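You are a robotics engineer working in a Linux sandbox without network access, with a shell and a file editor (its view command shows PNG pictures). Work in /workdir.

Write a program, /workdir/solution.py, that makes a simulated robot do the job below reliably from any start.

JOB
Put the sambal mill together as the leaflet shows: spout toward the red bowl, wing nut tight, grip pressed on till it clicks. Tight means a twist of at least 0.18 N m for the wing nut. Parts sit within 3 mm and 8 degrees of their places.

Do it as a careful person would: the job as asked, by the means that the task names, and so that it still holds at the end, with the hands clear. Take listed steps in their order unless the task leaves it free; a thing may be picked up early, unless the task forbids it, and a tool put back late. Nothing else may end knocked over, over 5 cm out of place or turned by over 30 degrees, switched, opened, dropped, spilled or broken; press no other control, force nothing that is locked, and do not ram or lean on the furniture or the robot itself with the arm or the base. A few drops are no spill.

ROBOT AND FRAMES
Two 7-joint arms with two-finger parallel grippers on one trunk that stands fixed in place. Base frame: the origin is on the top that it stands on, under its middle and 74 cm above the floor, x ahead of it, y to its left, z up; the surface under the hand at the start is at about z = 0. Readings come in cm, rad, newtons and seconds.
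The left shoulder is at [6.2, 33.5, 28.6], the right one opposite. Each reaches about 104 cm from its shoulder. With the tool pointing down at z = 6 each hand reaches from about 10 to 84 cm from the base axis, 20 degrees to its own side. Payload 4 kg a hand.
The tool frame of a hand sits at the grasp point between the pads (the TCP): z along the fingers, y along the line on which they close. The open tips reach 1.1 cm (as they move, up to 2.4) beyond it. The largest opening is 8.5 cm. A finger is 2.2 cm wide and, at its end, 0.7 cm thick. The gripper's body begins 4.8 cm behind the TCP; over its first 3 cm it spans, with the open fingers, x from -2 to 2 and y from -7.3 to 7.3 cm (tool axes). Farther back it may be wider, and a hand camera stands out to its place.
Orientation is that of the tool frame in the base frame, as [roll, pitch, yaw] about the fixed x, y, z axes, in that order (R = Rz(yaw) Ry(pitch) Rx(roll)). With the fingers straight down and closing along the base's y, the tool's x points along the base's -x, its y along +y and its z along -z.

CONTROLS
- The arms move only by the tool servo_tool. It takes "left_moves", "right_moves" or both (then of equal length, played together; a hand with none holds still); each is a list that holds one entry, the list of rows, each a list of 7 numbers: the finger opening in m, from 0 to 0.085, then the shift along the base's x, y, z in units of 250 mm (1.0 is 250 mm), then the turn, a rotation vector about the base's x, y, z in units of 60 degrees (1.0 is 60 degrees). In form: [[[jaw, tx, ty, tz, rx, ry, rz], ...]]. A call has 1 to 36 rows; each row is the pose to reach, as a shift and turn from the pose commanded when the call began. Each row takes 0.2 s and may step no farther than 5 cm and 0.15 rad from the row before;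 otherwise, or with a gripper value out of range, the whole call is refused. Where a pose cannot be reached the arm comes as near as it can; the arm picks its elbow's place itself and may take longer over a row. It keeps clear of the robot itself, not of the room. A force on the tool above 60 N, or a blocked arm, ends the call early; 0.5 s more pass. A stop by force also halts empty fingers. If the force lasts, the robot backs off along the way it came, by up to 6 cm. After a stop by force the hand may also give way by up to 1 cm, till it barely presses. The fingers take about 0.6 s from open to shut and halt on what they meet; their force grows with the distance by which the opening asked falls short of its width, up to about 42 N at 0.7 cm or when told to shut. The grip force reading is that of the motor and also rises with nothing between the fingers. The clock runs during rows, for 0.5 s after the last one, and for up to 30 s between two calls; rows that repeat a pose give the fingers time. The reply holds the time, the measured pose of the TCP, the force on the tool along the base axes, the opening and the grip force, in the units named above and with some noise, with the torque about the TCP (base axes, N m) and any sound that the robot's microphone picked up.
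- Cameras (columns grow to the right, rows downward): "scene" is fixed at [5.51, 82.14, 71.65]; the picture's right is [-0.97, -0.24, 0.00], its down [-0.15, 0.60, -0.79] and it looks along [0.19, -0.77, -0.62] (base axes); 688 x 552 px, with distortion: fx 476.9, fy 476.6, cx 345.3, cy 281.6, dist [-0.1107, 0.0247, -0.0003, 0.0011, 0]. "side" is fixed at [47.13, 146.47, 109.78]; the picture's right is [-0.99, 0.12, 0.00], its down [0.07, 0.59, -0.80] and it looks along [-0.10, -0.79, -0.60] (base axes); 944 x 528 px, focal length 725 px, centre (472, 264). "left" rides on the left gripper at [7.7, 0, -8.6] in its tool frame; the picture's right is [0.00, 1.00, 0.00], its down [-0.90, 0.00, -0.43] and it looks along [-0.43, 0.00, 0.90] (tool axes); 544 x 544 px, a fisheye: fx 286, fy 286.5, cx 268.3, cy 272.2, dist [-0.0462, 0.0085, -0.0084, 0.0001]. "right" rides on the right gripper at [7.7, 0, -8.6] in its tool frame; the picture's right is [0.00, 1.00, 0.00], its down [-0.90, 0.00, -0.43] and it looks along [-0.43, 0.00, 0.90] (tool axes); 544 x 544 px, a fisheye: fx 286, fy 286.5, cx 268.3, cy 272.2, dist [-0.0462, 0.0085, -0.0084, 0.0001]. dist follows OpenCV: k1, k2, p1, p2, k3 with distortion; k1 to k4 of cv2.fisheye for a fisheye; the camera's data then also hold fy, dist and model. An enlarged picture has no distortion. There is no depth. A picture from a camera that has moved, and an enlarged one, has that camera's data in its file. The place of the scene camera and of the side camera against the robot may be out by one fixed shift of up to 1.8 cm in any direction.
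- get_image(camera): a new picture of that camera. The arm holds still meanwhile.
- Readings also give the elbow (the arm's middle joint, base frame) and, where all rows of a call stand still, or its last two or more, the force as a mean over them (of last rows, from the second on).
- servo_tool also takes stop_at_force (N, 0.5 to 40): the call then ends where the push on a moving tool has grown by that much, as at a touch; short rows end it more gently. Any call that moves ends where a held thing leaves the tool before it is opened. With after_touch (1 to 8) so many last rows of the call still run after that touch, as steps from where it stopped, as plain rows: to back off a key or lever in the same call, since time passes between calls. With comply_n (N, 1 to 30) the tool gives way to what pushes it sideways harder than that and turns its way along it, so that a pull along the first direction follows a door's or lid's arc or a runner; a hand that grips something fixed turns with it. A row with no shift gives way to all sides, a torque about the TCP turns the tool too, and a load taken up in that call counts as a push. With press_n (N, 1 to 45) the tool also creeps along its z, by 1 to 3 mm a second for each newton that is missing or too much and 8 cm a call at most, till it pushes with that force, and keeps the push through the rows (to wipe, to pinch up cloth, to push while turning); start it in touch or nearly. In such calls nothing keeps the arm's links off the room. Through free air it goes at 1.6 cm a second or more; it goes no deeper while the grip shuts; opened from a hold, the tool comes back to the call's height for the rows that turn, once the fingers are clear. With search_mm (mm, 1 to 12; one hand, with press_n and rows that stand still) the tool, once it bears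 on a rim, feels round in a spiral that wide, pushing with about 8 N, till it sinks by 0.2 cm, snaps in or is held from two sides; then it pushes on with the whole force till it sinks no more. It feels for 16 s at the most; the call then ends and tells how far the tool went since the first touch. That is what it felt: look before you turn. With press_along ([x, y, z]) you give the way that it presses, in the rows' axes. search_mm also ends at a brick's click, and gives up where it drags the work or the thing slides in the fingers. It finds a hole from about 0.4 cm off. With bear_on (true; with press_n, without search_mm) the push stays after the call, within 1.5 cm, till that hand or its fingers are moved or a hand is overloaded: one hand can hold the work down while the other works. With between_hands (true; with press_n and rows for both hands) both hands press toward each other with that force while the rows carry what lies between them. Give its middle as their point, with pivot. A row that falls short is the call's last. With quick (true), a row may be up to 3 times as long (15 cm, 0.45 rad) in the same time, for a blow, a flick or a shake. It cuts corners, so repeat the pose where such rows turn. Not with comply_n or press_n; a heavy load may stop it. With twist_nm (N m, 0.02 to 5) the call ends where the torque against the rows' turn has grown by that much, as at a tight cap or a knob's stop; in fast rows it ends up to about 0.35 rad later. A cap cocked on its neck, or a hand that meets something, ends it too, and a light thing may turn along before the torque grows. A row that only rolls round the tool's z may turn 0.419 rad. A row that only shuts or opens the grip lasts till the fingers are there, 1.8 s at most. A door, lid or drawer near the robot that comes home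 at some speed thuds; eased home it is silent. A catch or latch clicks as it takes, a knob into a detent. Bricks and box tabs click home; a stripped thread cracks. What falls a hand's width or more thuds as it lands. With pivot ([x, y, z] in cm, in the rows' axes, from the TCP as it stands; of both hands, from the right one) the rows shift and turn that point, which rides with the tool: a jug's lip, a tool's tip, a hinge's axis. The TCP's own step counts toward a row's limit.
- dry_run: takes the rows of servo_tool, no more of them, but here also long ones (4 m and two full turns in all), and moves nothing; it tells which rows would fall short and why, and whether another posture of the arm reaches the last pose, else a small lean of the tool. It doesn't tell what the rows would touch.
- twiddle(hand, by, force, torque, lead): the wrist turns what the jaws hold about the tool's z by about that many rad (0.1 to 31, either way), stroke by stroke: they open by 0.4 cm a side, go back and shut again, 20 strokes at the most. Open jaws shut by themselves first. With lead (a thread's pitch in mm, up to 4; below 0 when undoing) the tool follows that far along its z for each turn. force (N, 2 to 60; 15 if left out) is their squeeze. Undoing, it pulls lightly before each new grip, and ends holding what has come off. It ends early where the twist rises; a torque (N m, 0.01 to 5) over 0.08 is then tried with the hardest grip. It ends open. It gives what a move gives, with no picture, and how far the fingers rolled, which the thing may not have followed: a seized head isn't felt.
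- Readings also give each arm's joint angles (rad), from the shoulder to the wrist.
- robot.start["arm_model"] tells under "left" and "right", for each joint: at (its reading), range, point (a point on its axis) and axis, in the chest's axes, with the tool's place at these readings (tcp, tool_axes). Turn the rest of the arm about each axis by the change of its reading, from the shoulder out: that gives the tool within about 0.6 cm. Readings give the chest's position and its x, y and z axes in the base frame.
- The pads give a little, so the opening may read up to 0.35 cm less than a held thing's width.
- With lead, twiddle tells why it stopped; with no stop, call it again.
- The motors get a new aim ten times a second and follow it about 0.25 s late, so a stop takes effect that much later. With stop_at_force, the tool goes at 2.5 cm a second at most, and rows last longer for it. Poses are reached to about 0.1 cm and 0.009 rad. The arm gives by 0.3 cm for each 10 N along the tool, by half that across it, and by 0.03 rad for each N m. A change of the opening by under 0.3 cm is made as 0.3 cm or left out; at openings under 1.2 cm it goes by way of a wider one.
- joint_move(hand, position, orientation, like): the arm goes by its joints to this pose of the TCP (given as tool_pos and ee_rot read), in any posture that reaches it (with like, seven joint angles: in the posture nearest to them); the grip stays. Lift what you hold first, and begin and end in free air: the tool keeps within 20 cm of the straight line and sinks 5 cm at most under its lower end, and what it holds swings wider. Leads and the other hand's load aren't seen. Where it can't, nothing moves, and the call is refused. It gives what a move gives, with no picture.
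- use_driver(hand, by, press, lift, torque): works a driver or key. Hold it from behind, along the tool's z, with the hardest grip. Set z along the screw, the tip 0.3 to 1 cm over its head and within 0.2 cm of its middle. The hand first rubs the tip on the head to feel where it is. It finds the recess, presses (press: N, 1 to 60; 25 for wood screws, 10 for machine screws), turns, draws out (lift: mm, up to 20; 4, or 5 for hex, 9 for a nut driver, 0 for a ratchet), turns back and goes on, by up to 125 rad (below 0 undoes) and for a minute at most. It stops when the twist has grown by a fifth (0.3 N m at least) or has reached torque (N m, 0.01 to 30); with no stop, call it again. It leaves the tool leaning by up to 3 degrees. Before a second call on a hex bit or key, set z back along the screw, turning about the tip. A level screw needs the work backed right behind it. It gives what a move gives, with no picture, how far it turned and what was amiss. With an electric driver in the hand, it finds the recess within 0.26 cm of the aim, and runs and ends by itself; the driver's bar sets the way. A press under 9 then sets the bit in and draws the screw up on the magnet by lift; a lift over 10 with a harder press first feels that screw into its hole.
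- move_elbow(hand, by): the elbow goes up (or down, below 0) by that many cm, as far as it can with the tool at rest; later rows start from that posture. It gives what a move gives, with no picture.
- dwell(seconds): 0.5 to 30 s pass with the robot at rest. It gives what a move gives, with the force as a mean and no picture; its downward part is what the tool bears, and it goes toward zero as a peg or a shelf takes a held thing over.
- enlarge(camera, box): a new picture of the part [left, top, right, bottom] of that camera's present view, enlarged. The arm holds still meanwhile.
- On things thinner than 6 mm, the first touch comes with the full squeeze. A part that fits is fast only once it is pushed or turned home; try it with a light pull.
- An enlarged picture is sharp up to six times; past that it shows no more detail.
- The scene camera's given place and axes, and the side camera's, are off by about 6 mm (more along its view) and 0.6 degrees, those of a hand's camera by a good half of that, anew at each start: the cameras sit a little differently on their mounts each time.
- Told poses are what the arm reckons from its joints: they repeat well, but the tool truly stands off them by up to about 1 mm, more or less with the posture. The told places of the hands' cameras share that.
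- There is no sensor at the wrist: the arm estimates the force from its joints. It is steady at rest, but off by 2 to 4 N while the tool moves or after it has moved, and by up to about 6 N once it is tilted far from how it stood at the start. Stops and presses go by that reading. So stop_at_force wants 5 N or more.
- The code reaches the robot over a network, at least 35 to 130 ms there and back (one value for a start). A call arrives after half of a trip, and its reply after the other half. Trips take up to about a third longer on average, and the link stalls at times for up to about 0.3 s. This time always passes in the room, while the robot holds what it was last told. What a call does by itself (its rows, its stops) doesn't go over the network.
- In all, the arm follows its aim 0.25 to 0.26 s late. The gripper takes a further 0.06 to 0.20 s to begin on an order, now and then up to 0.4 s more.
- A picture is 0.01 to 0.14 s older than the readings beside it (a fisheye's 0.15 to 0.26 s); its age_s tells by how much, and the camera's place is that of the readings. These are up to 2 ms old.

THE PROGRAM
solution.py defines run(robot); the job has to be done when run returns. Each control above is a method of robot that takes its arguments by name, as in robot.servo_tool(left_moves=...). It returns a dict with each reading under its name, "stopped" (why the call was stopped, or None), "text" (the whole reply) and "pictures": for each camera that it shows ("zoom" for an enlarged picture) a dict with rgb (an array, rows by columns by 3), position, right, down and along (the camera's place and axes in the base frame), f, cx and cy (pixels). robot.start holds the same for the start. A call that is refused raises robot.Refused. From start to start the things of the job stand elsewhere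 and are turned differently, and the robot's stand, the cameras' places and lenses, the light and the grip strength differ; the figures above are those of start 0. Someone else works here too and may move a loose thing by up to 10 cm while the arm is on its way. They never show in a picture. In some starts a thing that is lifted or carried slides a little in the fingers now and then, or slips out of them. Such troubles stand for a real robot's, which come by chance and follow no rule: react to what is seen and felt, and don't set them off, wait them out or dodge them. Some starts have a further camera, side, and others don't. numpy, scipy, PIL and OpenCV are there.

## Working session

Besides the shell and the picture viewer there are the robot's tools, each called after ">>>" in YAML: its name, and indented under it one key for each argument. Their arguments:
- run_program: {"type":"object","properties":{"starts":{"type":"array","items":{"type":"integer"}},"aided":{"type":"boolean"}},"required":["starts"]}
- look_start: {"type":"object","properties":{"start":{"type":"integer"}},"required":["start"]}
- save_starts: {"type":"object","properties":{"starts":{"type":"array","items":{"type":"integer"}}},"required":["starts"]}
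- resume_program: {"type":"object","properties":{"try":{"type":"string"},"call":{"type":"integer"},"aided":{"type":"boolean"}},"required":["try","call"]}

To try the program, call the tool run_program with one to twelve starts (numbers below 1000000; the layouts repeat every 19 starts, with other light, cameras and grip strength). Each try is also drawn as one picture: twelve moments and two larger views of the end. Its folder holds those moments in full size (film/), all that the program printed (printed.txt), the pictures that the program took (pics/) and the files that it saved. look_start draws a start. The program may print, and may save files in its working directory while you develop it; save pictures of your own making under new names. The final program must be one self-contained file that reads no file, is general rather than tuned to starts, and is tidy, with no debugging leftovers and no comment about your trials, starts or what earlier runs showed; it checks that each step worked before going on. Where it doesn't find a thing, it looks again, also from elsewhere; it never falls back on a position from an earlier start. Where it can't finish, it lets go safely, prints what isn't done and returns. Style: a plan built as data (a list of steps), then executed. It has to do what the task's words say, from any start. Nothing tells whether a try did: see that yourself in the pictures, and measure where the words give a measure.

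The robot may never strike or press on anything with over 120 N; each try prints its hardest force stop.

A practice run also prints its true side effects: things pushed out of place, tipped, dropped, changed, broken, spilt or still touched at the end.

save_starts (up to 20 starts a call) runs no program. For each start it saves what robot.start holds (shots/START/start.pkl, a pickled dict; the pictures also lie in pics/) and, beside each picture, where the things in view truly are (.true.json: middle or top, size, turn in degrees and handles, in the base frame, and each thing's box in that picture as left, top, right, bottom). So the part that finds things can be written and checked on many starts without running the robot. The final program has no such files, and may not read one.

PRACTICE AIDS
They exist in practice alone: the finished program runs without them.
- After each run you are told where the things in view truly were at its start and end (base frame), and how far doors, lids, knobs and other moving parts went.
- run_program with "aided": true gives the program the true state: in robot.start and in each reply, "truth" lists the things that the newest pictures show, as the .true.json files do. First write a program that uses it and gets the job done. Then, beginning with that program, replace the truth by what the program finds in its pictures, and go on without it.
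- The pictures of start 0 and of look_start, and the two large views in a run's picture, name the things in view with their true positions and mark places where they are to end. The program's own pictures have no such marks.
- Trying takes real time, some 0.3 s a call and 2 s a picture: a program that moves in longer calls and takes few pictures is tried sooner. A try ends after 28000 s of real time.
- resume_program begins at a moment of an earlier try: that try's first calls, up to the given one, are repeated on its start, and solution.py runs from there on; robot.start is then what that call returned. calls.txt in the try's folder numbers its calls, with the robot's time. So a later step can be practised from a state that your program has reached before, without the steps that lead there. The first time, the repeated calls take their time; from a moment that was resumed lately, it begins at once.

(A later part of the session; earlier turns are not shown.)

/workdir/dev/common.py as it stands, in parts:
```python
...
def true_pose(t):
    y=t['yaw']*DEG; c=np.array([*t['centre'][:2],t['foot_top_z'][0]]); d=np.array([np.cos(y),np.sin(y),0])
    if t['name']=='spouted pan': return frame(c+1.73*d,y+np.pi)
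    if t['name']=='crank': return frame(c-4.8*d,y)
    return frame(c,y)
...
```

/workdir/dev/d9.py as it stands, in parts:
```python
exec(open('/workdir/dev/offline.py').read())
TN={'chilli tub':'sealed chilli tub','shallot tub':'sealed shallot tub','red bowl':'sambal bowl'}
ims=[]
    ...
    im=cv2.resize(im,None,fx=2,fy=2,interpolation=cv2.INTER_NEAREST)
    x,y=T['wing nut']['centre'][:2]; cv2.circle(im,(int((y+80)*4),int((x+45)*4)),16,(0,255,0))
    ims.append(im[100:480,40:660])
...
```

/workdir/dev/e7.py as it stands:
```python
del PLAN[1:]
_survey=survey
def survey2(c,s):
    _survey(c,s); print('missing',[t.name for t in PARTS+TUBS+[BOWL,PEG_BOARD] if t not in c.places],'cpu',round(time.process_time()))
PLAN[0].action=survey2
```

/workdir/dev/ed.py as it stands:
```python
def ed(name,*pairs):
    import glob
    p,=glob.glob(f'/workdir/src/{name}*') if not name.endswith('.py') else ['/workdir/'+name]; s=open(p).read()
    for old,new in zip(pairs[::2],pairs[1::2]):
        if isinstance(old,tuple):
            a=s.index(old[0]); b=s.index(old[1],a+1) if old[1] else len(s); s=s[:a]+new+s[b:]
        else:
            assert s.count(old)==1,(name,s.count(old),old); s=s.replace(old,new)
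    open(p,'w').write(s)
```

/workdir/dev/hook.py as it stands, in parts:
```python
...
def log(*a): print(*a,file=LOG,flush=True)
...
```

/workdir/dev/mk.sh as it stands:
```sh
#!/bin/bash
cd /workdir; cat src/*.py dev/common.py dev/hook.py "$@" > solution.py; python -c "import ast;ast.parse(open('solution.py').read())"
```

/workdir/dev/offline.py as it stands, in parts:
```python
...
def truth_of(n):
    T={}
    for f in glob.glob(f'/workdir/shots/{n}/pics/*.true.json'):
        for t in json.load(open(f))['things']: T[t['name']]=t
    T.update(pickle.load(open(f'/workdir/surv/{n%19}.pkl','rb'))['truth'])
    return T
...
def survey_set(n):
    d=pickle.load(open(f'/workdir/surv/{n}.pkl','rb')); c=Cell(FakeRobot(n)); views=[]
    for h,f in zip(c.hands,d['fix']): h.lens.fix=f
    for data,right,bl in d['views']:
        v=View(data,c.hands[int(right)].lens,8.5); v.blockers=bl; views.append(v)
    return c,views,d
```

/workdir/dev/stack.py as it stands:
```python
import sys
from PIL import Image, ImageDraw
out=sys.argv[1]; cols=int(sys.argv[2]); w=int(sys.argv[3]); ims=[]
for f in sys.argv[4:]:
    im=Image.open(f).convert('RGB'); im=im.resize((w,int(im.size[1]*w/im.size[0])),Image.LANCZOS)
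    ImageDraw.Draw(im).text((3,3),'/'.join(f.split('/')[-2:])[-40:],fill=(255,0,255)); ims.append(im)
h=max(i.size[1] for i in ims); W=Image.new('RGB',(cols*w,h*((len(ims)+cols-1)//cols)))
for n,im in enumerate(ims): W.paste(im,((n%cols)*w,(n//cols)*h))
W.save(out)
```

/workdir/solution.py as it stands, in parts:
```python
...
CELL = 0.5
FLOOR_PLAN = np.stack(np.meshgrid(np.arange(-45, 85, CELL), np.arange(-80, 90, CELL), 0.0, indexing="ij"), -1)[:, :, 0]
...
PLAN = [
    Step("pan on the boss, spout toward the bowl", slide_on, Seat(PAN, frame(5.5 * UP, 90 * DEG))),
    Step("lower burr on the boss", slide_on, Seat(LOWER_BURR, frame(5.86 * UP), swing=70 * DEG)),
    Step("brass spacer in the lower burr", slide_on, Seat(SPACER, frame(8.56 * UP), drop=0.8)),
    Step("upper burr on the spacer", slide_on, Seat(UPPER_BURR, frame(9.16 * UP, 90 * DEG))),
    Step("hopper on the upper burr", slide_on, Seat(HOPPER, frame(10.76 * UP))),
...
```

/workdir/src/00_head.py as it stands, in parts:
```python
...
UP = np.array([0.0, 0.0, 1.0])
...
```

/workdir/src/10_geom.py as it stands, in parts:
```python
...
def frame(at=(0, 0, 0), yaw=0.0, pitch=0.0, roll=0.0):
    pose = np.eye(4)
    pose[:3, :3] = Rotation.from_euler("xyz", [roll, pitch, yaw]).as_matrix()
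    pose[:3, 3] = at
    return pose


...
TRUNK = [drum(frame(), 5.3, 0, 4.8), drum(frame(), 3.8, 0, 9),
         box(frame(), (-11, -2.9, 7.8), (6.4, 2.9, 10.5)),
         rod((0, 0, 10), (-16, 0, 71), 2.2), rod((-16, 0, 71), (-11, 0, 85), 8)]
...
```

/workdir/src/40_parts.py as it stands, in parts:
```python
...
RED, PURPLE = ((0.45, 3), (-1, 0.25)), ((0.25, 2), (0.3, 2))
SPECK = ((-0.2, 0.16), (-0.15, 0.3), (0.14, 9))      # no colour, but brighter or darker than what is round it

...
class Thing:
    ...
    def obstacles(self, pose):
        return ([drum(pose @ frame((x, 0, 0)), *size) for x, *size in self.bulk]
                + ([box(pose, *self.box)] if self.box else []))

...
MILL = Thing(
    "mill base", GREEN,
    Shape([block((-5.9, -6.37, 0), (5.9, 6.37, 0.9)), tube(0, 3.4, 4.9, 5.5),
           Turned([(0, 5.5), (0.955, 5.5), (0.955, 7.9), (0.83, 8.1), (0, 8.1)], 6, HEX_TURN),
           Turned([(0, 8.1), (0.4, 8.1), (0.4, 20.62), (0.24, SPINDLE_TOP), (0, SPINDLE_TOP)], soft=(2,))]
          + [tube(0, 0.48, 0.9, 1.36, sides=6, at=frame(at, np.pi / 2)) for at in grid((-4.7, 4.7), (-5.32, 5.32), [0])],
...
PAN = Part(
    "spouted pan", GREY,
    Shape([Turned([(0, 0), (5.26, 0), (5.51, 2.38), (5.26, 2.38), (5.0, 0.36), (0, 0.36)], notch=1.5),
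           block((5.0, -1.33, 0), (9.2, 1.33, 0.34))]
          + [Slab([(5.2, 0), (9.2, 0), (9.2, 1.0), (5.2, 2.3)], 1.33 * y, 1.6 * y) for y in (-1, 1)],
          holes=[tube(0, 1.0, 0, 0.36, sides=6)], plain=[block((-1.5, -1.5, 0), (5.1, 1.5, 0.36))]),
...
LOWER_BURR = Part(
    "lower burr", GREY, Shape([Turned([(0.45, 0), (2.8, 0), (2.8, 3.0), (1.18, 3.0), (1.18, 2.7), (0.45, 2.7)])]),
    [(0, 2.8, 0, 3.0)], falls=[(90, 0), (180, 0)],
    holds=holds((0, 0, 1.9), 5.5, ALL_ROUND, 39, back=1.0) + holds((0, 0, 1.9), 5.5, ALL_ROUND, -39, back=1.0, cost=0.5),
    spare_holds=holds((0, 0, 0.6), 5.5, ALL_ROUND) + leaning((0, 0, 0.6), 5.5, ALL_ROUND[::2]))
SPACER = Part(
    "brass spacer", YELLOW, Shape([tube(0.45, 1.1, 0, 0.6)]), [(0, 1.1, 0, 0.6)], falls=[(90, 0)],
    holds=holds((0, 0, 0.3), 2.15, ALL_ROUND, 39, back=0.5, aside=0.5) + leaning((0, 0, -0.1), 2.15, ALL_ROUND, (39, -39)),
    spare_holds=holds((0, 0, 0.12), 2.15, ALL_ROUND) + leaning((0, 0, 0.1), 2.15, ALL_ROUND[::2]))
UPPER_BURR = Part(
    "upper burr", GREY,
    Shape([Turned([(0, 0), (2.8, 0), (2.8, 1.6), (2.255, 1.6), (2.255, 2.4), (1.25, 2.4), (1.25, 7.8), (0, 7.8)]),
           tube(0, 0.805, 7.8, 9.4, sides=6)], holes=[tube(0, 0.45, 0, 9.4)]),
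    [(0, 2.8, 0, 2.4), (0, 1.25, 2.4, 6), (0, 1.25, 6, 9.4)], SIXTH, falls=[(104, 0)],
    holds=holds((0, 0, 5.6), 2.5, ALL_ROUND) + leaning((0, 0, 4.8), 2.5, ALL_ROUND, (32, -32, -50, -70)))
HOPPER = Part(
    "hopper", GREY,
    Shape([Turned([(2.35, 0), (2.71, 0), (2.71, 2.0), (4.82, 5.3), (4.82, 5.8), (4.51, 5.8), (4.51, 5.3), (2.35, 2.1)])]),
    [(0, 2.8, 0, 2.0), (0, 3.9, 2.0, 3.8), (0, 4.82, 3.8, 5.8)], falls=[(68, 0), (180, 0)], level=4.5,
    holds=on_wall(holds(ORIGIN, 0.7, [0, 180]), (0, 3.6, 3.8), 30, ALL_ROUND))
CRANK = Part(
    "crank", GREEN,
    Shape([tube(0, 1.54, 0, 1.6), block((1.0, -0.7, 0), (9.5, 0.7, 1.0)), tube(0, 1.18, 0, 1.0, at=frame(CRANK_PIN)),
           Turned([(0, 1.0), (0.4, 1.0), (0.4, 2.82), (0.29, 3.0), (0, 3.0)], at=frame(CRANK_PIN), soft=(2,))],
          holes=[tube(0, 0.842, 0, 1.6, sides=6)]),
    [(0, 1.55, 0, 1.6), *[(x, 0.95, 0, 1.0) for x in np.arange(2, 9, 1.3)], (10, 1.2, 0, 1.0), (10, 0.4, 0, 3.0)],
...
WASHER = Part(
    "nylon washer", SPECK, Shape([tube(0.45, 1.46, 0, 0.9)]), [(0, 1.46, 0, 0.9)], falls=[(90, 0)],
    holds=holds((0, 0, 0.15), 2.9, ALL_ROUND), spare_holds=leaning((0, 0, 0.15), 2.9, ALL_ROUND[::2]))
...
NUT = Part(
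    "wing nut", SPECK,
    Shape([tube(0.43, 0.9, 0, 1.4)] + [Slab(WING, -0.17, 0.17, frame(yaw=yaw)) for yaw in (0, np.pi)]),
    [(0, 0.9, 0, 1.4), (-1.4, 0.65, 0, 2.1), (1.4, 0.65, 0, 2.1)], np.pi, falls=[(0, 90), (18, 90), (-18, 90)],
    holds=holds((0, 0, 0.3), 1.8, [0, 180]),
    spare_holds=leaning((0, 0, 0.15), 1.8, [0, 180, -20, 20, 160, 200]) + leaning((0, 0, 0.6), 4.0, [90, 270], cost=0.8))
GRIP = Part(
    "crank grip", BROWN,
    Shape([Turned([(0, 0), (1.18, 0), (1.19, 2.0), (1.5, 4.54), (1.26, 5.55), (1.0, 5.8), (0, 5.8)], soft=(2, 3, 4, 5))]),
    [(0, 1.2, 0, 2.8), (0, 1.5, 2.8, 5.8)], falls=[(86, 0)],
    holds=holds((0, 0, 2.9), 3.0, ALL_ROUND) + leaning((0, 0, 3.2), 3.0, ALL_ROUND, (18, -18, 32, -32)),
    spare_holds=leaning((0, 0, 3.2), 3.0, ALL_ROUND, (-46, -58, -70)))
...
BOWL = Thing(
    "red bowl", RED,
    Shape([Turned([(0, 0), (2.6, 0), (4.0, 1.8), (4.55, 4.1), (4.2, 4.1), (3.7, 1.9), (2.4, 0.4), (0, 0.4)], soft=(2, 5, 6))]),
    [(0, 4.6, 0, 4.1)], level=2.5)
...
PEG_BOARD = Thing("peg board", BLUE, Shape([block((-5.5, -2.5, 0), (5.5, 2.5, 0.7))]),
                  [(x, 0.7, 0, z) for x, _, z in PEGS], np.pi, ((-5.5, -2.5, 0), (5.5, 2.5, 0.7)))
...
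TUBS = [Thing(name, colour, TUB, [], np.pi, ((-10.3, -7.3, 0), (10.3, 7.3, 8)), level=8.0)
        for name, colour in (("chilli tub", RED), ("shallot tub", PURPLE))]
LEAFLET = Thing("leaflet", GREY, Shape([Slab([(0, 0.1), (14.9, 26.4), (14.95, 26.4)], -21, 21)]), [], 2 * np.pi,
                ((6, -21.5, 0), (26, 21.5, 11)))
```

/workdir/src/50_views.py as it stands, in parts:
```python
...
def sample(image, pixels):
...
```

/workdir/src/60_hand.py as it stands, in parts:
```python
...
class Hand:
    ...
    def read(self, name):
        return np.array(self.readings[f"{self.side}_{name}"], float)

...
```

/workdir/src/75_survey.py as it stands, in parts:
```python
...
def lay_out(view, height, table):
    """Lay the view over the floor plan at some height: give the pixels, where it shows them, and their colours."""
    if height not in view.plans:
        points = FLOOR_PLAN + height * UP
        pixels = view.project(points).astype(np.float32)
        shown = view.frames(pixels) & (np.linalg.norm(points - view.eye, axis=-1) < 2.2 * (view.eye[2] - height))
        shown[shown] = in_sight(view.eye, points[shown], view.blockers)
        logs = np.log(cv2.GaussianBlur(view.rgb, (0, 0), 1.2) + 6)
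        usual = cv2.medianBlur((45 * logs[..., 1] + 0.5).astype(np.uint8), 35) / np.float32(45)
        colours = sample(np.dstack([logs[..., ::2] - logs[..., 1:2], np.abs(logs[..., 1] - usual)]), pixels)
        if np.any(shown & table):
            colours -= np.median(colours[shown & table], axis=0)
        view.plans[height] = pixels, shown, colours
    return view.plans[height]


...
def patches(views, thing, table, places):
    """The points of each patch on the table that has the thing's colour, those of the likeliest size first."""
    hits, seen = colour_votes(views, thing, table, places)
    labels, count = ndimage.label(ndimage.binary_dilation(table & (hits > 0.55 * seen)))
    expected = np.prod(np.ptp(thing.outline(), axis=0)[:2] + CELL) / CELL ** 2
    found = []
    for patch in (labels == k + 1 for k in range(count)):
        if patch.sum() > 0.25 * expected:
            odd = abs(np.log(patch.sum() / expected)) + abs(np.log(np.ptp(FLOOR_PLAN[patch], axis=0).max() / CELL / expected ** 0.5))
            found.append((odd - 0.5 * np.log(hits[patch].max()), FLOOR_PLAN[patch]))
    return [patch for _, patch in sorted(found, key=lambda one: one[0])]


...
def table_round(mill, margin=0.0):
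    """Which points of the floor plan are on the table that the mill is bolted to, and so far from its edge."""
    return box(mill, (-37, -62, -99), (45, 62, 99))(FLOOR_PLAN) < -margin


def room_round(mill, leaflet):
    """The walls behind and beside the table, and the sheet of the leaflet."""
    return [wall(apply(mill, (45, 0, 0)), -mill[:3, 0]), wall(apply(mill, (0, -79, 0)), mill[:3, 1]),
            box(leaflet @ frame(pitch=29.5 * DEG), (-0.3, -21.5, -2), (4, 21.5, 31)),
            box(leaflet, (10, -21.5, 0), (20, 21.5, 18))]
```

View /tmp/m.jpg

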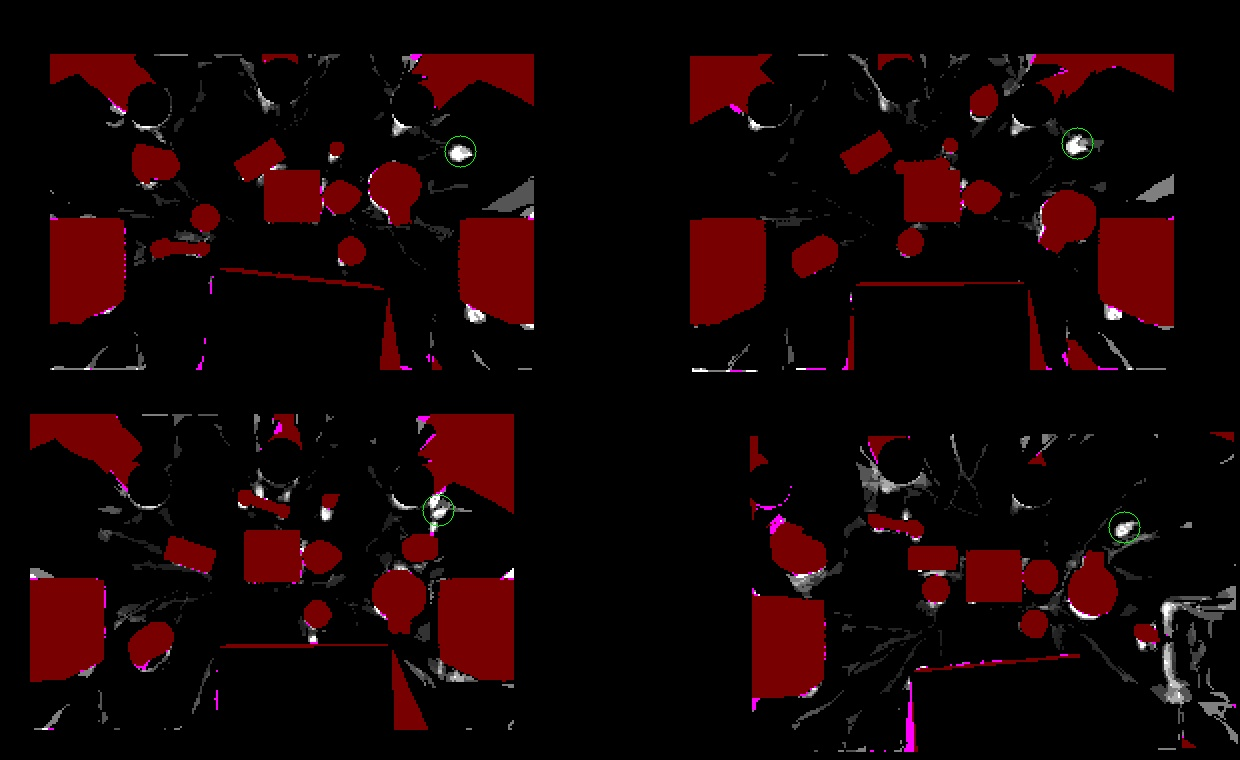

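```bash
cd /workdir; cat > /tmp/e.py <<'EOF'
exec(open('/workdir/dev/ed.py').read())
ed('75',('        usual = cv2.medianBlur','        if np.any(shown & table)'),
'''        detail = cv2.GaussianBlur(np.abs(logs[..., 1] - cv2.GaussianBlur(logs[..., 1], (0, 0), 2)), (0, 0), 2)
        colours = sample(np.dstack([logs[..., ::2] - logs[..., 1:2], detail]), pixels)
''',
('        if patch.sum() > 0.25 * expected:','    return [patch for _, patch in sorted'),
'''        if patch.sum() > 0.25 * expected:
            points = FLOOR_PLAN[patch]
            odd = np.abs(np.log([len(points) / expected, np.ptp(points, axis=0).max() / CELL / np.sqrt(expected)])).sum()
            found.append((odd - np.log(hits[patch].max()), points))
''')
ed('40','(0.14, 9))      # no colour, but brighter or darker than what is round it','(0.03, 9))      # no colour, but fine detail')
EOF
python /tmp/e.py
cat > dev/t_nut.py <<'EOF'
exec(open('/workdir/dev/offline.py').read())
TN={'chilli tub':'sealed chilli tub','shallot tub':'sealed shallot tub','red bowl':'sambal bowl'}
for n in map(int,sys.argv[1:]):
    c,views,d=survey_set(n); T=truth_of(n); mill=d['mill']; table=table_round(mill,1.5); places={MILL:mill,LEAFLET:d['leaflet']}
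    for o in TRUNK+room_round(mill,d['leaflet'])+LEAFLET.obstacles(d['leaflet'])+[h.arm.column for h in c.hands]: table&=o(FLOOR_PLAN+UP)>.5
    for th in [*TUBS,BOWL,PEG_BOARD,CRANK,GRIP,PAN,HOPPER,UPPER_BURR,LOWER_BURR,SPACER,WASHER]:
        t=T.get(TN.get(th.name,th.name))
        if t: places[th]=true_pose(t)@frame(yaw=(th in TUBS)*np.pi/2)
    out=[]
    for vs in (views[:8],views):
      for thr in (.02,.03,.04):
        NUT.colour=(*SPECK[:2],(thr,9)); ps=patches(vs,NUT,table,places); e=[np.linalg.norm(p.mean(axis=0)[:2]-T['wing nut']['centre'][:2]) for p in ps]
        k=int(np.argmin(e)) if e else -1; out.append(f'{k if e and e[k]<2.5 else "-"}/{len(ps)}')
      out.append('|')
    print(n,*out,flush=True)
EOF
(python dev/t_nut.py 0 1 2 3 4 5 6 7 8 > /tmp/a.txt 2>&1 & python dev/t_nut.py 9 10 11 12 15 16 17 18 > /tmp/b.txt 2>&1; wait); cat /tmp/a.txt /tmp/b.txt
```

```text
0 7/25 1/10 0/7 | 2/23 0/6 0/4 |
1 2/27 0/16 0/9 | 3/28 0/12 0/4 |
2 1/30 0/18 0/11 | 0/31 0/15 0/10 |
3 1/33 0/18 0/11 | 1/23 0/8 0/4 |
4 0/26 0/15 0/8 | 0/26 0/16 0/8 |
5 0/37 0/23 0/13 | 0/30 0/10 0/7 |
6 3/24 0/12 0/6 | 3/21 0/9 0/3 |
7 2/23 0/19 0/15 | 1/23 0/16 0/9 |
8 6/27 0/13 0/5 | 5/25 0/11 0/5 |
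9 2/35 0/18 0/13 | 1/24 0/13 0/10 |
10 1/25 0/10 0/6 | 2/22 0/8 0/5 |
11 0/31 0/14 0/12 | 0/27 0/11 0/8 |
12 5/29 1/25 0/13 | 3/26 0/11 0/6 |
15 5/29 1/12 0/11 | 4/26 0/10 0/8 |
16 0/17 0/11 0/7 | 0/19 0/8 0/6 |
17 34/38 4/21 1/7 | 22/36 0/12 1/5 |
18 6/35 1/21 0/20 | 7/39 1/23 0/12 |
```

```bash
cd /workdir; sed -i 's/(0.03, 9))      # no colour/(0.035, 9))     # no colour/' src/40_parts.py; dev/mk.sh dev/e7.py dev/h_log.py; python -c "
import ast,sys
exec(open('/workdir/solution.py').read().replace(\"open('log.txt','w')\",\"open('/tmp/log.txt','w')\")); print(len(PLAN))"
```

```text
1
```

>>> run_program:
  starts: [0,9,13,14,17]
  aided: true

```text
start 0: the program ran to its end; ended at 300 s after 118 calls; force stops 0; side effects: none; picture: runs/021_start0/film.png
truly, at the start (base frame, cm): spouted pan middle [28.0, 28.4, 1.2], turned -167.0 degrees; lower burr middle [42.3, 17.4, 1.5], turned 106.0 degrees; brass spacer middle [18.4, -2.9, 1.9], turned -57.0 degrees; upper burr middle [34.2, -18.8, 4.7], turned 162.0 degrees; hopper middle [21.0, -29.3, 2.9], turned -156.0 degrees; crank middle [41.8, -24.9, 1.5], turned 89.0 degrees; nylon washer middle [21.5, -7.6, 2.1], turned -57.0 degrees; wing nut middle [17.8, 45.2, 1.0], turned -128.0 degrees; crank grip middle [16.9, 13.8, 2.9], turned 19.0 degrees; sambal bowl middle [29.0, 14.5, 2.1], turned 180.0 degrees; leaflet middle [59.7, 3.7, 13.3], turned -97.0 degrees
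truly, at the end (base frame, cm): spouted pan middle [28.0, 28.4, 1.2], turned -167.0 degrees; lower burr middle [42.3, 17.4, 1.5], turned 106.0 degrees; brass spacer middle [18.4, -2.9, 1.9], turned -57.0 degrees; upper burr middle [34.2, -18.8, 4.7], turned 162.0 degrees; hopper middle [21.0, -29.3, 2.9], turned -156.0 degrees; crank middle [41.8, -24.9, 1.5], turned 89.0 degrees; nylon washer middle [21.5, -7.6, 2.1], turned -57.0 degrees; wing nut middle [17.8, 45.2, 1.0], turned -128.0 degrees; crank grip middle [16.9, 13.8, 2.9], turned 19.0 degrees; sealed chilli tub middle [45.0, -47.0, 4.0], turned -90.0 degrees; sealed shallot tub middle [45.0, 53.0, 4.0], turned -90.0 degrees
missing ['shallot tub'] cpu 78
The mill is assembled.

start 9: the program ran to its end; ended at 190 s after 70 calls; force stops 0; side effects: none; picture: runs/021_start9/film.png
truly, at the start (base frame, cm): spouted pan middle [35.6, 50.3, 1.2], turned -26.0 degrees; lower burr middle [32.8, 26.1, 1.5], turned 16.0 degrees; brass spacer middle [10.6, 11.4, 1.9], turned -100.0 degrees; upper burr middle [28.5, 35.0, 4.7], turned 172.0 degrees; hopper middle [21.7, 3.6, 2.9], turned -62.0 degrees; crank middle [-3.3, 17.8, 1.5], turned -112.0 degrees; nylon washer middle [9.6, 5.9, 2.1], turned -100.0 degrees; wing nut middle [17.9, 54.1, 1.0], turned 105.0 degrees; crank grip middle [5.5, 68.5, 2.9], turned 19.0 degrees; leaflet middle [48.2, 18.6, 13.3], turned -90.0 degrees
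truly, at the end (base frame, cm): spouted pan middle [35.6, 50.3, 1.2], turned -26.0 degrees; lower burr middle [32.8, 26.1, 1.5], turned 16.0 degrees; brass spacer middle [10.6, 11.4, 1.9], turned -100.0 degrees; upper burr middle [28.5, 35.0, 4.7], turned 172.0 degrees; hopper middle [21.7, 3.6, 2.9], turned -62.0 degrees; crank middle [-3.3, 17.8, 1.5], turned -112.0 degrees; nylon washer middle [9.6, 5.9, 2.1], turned -100.0 degrees; wing nut middle [17.9, 54.1, 1.0], turned 105.0 degrees; crank grip middle [5.5, 68.5, 2.9], turned 19.0 degrees; sealed chilli tub middle [35.0, -27.0, 4.0], turned -90.0 degrees
missing [] cpu 69
The mill is assembled.

start 13: the program ran to its end; ended at 277 s after 105 calls; force stops 0; side effects: none; picture: runs/021_start13/film.png
truly, at the start (base frame, cm): spouted pan middle [35.0, 32.8, 1.2], turned 117.0 degrees; lower burr middle [6.3, 16.0, 1.5], turned -166.0 degrees; brass spacer middle [14.9, -14.3, 1.9], turned -55.0 degrees; upper burr middle [29.8, -25.6, 4.7], turned -63.0 degrees; hopper middle [43.7, -27.0, 2.9], turned -6.0 degrees; crank middle [38.0, -9.8, 1.5], turned 19.0 degrees; nylon washer middle [18.1, -18.9, 2.1], turned -55.0 degrees; wing nut middle [23.1, 41.5, 1.0], turned -161.0 degrees; crank grip middle [10.9, 8.3, 2.9], turned 117.0 degrees; sambal bowl middle [29.0, 14.5, 2.1], turned 180.0 degrees; leaflet middle [60.7, 4.6, 13.3], turned -89.0 degrees; peg board middle [16.5, -16.6, 1.0], turned -55.0 degrees
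truly, at the end (base frame, cm): spouted pan middle [35.0, 32.8, 1.2], turned 117.0 degrees; lower burr middle [6.3, 16.0, 1.5], turned -166.0 degrees; brass spacer middle [14.9, -14.3, 1.9], turned -55.0 degrees; upper burr middle [29.8, -25.6, 4.7], turned -63.0 degrees; hopper middle [43.7, -27.0, 2.9], turned -6.0 degrees; crank middle [38.0, -9.8, 1.5], turned 19.0 degrees; nylon washer middle [18.1, -18.9, 2.1], turned -55.0 degrees; wing nut middle [23.1, 41.5, 1.0], turned -161.0 degrees; crank grip middle [10.9, 8.3, 2.9], turned 117.0 degrees; sealed chilli tub middle [45.0, -47.0, 4.0], turned -90.0 degrees; sealed shallot tub middle [45.0, 53.0, 4.0], turned -90.0 degrees
missing ['chilli tub', 'shallot tub'] cpu 87
The mill is assembled.

start 14: the program ran to its end; ended at 215 s after 74 calls; force stops 0; side effects: none; picture: runs/021_start14/film.png
truly, at the start (base frame, cm): spouted pan middle [33.6, 2.6, 1.2], turned -145.0 degrees; lower burr middle [8.5, 16.4, 1.5], turned 104.0 degrees; brass spacer middle [3.1, -13.1, 1.9], turned -127.0 degrees; upper burr middle [-17.7, -7.7, 4.7], turned 109.0 degrees; hopper middle [19.9, -10.6, 2.9], turned 143.0 degrees; crank middle [-17.3, -24.0, 1.5], turned 159.0 degrees; nylon washer middle [-0.2, -17.6, 2.1], turned -127.0 degrees; wing nut middle [39.5, 30.2, 1.0], turned -99.0 degrees; crank grip middle [41.4, 37.1, 2.9], turned -30.0 degrees; leaflet middle [44.5, -13.1, 13.3], turned -138.0 degrees; sambal bowl middle [23.7, 11.0, 2.1], turned 135.0 degrees
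truly, at the end (base frame, cm): spouted pan middle [33.6, 2.6, 1.2], turned -145.0 degrees; lower burr middle [8.5, 16.4, 1.5], turned 104.0 degrees; brass spacer middle [3.1, -13.1, 1.9], turned -127.0 degrees; upper burr middle [-17.7, -7.7, 4.7], turned 109.0 degrees; hopper middle [19.9, -10.6, 2.9], turned 143.0 degrees; crank middle [-17.3, -24.0, 1.5], turned 159.0 degrees; nylon washer middle [-0.2, -17.6, 2.1], turned -127.0 degrees; wing nut middle [39.5, 30.2, 1.0], turned -99.0 degrees; crank grip middle [41.4, 37.1, 2.9], turned -30.0 degrees; leaflet middle [44.5, -13.1, 13.3], turned -138.0 degrees
missing [] cpu 70
The mill is assembled.

start 17: the program ran to its end; ended at 267 s after 102 calls; force stops 0; side effects: none; picture: runs/021_start17/film.png
truly, at the start (base frame, cm): spouted pan middle [35.0, 29.1, 1.2], turned -176.0 degrees; lower burr middle [21.8, 34.2, 1.5], turned 22.0 degrees; brass spacer middle [24.3, -20.1, 1.9], turned -108.0 degrees; upper burr middle [38.2, 9.0, 4.7], turned -163.0 degrees; hopper middle [44.1, -30.7, 2.9], turned -112.0 degrees; crank middle [10.8, -4.2, 1.5], turned 70.0 degrees; nylon washer middle [22.6, -25.4, 2.1], turned -108.0 degrees; wing nut middle [12.7, 39.7, 1.0], turned -70.0 degrees; crank grip middle [10.0, 12.0, 2.9], turned -169.0 degrees; leaflet middle [56.6, 6.2, 13.3], turned -90.0 degrees; sambal bowl middle [24.0, 9.5, 2.1], turned 180.0 degrees; peg board middle [23.4, -22.8, 1.0], turned -108.0 degrees
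truly, at the end (base frame, cm): spouted pan middle [35.0, 29.1, 1.2], turned -176.0 degrees; lower burr middle [21.8, 34.2, 1.5], turned 22.0 degrees; brass spacer middle [24.3, -20.1, 1.9], turned -108.0 degrees; upper burr middle [38.2, 9.0, 4.7], turned -163.0 degrees; hopper middle [44.1, -30.7, 2.9], turned -112.0 degrees; crank middle [10.8, -4.2, 1.5], turned 70.0 degrees; nylon washer middle [22.6, -25.4, 2.1], turned -108.0 degrees; wing nut middle [12.7, 39.7, 1.0], turned -70.0 degrees; crank grip middle [10.0, 12.0, 2.9], turned -169.0 degrees; sealed shallot tub middle [40.0, 48.0, 4.0], turned -90.0 degrees; sealed chilli tub middle [40.0, -52.0, 4.0], turned -90.0 degrees
missing ['chilli tub', 'shallot tub'] cpu 75
The mill is assembled.
```

```bash
cd /workdir; for s in 0 13 14; do grep -h "IDENT\|TROUBLE\|REFUSED" runs/021_start$s/log.txt | cut -c1-170; echo; done; grep -h "BAD" runs/021_*/log.txt | cut -c1-200;  grep -h "IDENT.*tub" runs/021_start{9,17}/log.txt | cut -c1-200; python dev/stack.py /tmp/m.jpg 3 450 $(ls runs/021_start{0,13,17}/*tub.jpg | head -6)
```

```text
 IDENT chilli tub [ 45. -47.] 1187 | chill60 | chilli tub err 8.56,0 BAD 1s
 IDENT shallot tub [45. 53.] 1162 | shall50 | 1s
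 IDENT red bowl [29. 15.] 334 | red85 | red bowl err 0.12,0 0s
 IDENT peg board [20. -5.] 217 | peg94 brass100 nylon86 | peg board err 0.10,0 brass spacer err 0.10,0 nylon washer err 0.15,0 2s
 IDENT crank [ 42. -26.] 155 | crank77 | crank err 0.17,0 3s
 IDENT crank grip [16. 14.] 45 | crank96 | crank grip err 0.08,0 0s
 IDENT spouted pan [27. 29.] 547 | spout80 lower20 upper18 hoppe24 nylon16 wing28 | spouted pan err 0.34,0 7s
 IDENT hopper [ 21. -31.] 323 | spout33 lower22 upper19 hoppe95 nylon14 wing25 | hopper err 0.04,0 8s
 IDENT upper burr [43. 18.] 136 | spout17 lower86 upper36 hoppe13 nylon78 wing38 | lower burr err 0.16,0 10s
 IDENT upper burr [ 34. -19.] 115 | spout15 lower53 upper84 hoppe14 nylon58 wing45 | upper burr err 0.04,0 5s
 IDENT wing nut [50. 46.] 36 | spout13 lower7 upper4 hoppe7 nylon12 wing13 | 3s
 IDENT wing nut [18. 45.] 73 | spout6 lower13 upper9 hoppe7 nylon39 wing77 | wing nut err 0.11,0 4s

 IDENT chilli tub [ 45. -46.] 1186 | chill41 | 1s
 IDENT shallot tub [45. 53.] 1172 | shall50 | 1s
 IDENT red bowl [29. 15.] 335 | red86 | red bowl err 0.41,0 0s
 IDENT peg board [ 17. -16.] 204 | peg91 brass100 nylon90 | peg board err 0.23,0 brass spacer err 0.19,0 nylon washer err 0.22,0 1s
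 IDENT crank [ 37. -10.] 151 | crank74 | crank err 0.32,0 4s
 IDENT crank grip [10.  9.] 49 | crank99 | crank grip err 0.26,0 0s
 IDENT spouted pan [35. 35.] 582 | spout76 lower18 upper24 hoppe46 nylon33 wing44 | spouted pan err 0.42,0 5s
 IDENT hopper [ 45. -28.] 316 | spout33 lower14 upper13 hoppe95 nylon18 wing32 | hopper err 0.13,0 7s
 IDENT upper burr [ 30. -25.] 108 | spout14 lower40 upper84 hoppe13 nylon52 wing39 | upper burr err 0.18,0 9s
 IDENT lower burr [ 5. 17.] 195 | spout16 lower92 upper16 hoppe13 nylon47 wing36 | lower burr err 0.30,0 6s
 IDENT wing nut [48. 46.] 39 | spout11 lower3 upper3 hoppe3 nylon9 wing20 | 4s
 IDENT wing nut [54. 47.] 23 | spout17 lower3 upper1 hoppe5 nylon14 wing21 | 3s
 IDENT wing nut [ 53. -45.] 33 | spout11 lower2 upper5 hoppe5 nylon0 wing2 | 3s
 IDENT wing nut [ 11. -30.] 15 | spout11 lower9 upper37 hoppe11 nylon53 wing38 | 3s
 IDENT wing nut [ 36. -44.] 39 | spout16 lower3 upper5 hoppe6 nylon11 wing16 | 3s
 IDENT wing nut [ 35. -54.] 41 | spout11 lower11 upper5 hoppe7 nylon18 wing16 | 3s
 IDENT wing nut [23. 42.] 81 | spout7 lower24 upper16 hoppe6 nylon29 wing73 | wing nut err 0.30,0 3s

 IDENT shallot tub [62. 27.] 1109 | shall66 | shallot tub err 8.06,0 BAD 1s
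 IDENT red bowl [24. 11.] 325 | red83 | red bowl err 0.13,0 0s
 IDENT peg board [  2. -15.] 217 | peg93 brass100 nylon100 | peg board err 0.23,0 brass spacer err 0.15,0 nylon washer err 0.16,0 1s
 IDENT crank [-16. -24.] 172 | crank76 | crank err 0.18,0 3s
 IDENT crank grip [42. 39.] 74 | crank90 | crank grip err 0.21,0 0s
 IDENT spouted pan [33.  2.] 520 | spout84 lower18 upper18 hoppe28 nylon27 wing36 | spouted pan err 0.18,0 11s
 IDENT hopper [ 20. -11.] 301 | spout33 lower24 upper20 hoppe95 nylon27 wing31 | hopper err 0.19,0 11s
 IDENT upper burr [ 8. 17.] 146 | spout14 lower89 upper23 hoppe15 nylon60 wing40 | lower burr err 0.03,0 10s
 IDENT upper burr [-18.  -8.] 117 | spout22 lower33 upper87 hoppe12 nylon47 wing28 | upper burr err 0.05,0 6s
 IDENT wing nut [39. 30.] 51 | spout12 lower16 upper20 hoppe5 nylon44 wing84 | wing nut err 0.21,0 4s
 IDENT chilli tub [ -8. -45.] 1046 | chill58 | chilli tub err 9.36,90 BAD 2s

 IDENT chilli tub [ 45. -47.] 1187 | chill60 | chilli tub err 8.56,0 BAD 1s
 IDENT shallot tub [62. 27.] 1109 | shall66 | shallot tub err 8.06,0 BAD 1s
 IDENT chilli tub [ -8. -45.] 1046 | chill58 | chilli tub err 9.36,90 BAD 2s
 IDENT chilli tub [ 35. -26.] 1180 | chill73 | chilli tub err 7.89,90 BAD 1s
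 IDENT shallot tub [35. 73.] 1138 | shall59 | shallot tub err 8.28,90 BAD 1s
 IDENT chilli tub [ 35. -26.] 1180 | chill73 | chilli tub err 7.89,90 BAD 1s
 IDENT shallot tub [35. 73.] 1138 | shall59 | shallot tub err 8.28,90 BAD 1s
 IDENT chilli tub [ 40. -52.] 1179 | chill53 | 2s
 IDENT shallot tub [40. 47.] 1161 | shall48 | 1s
```

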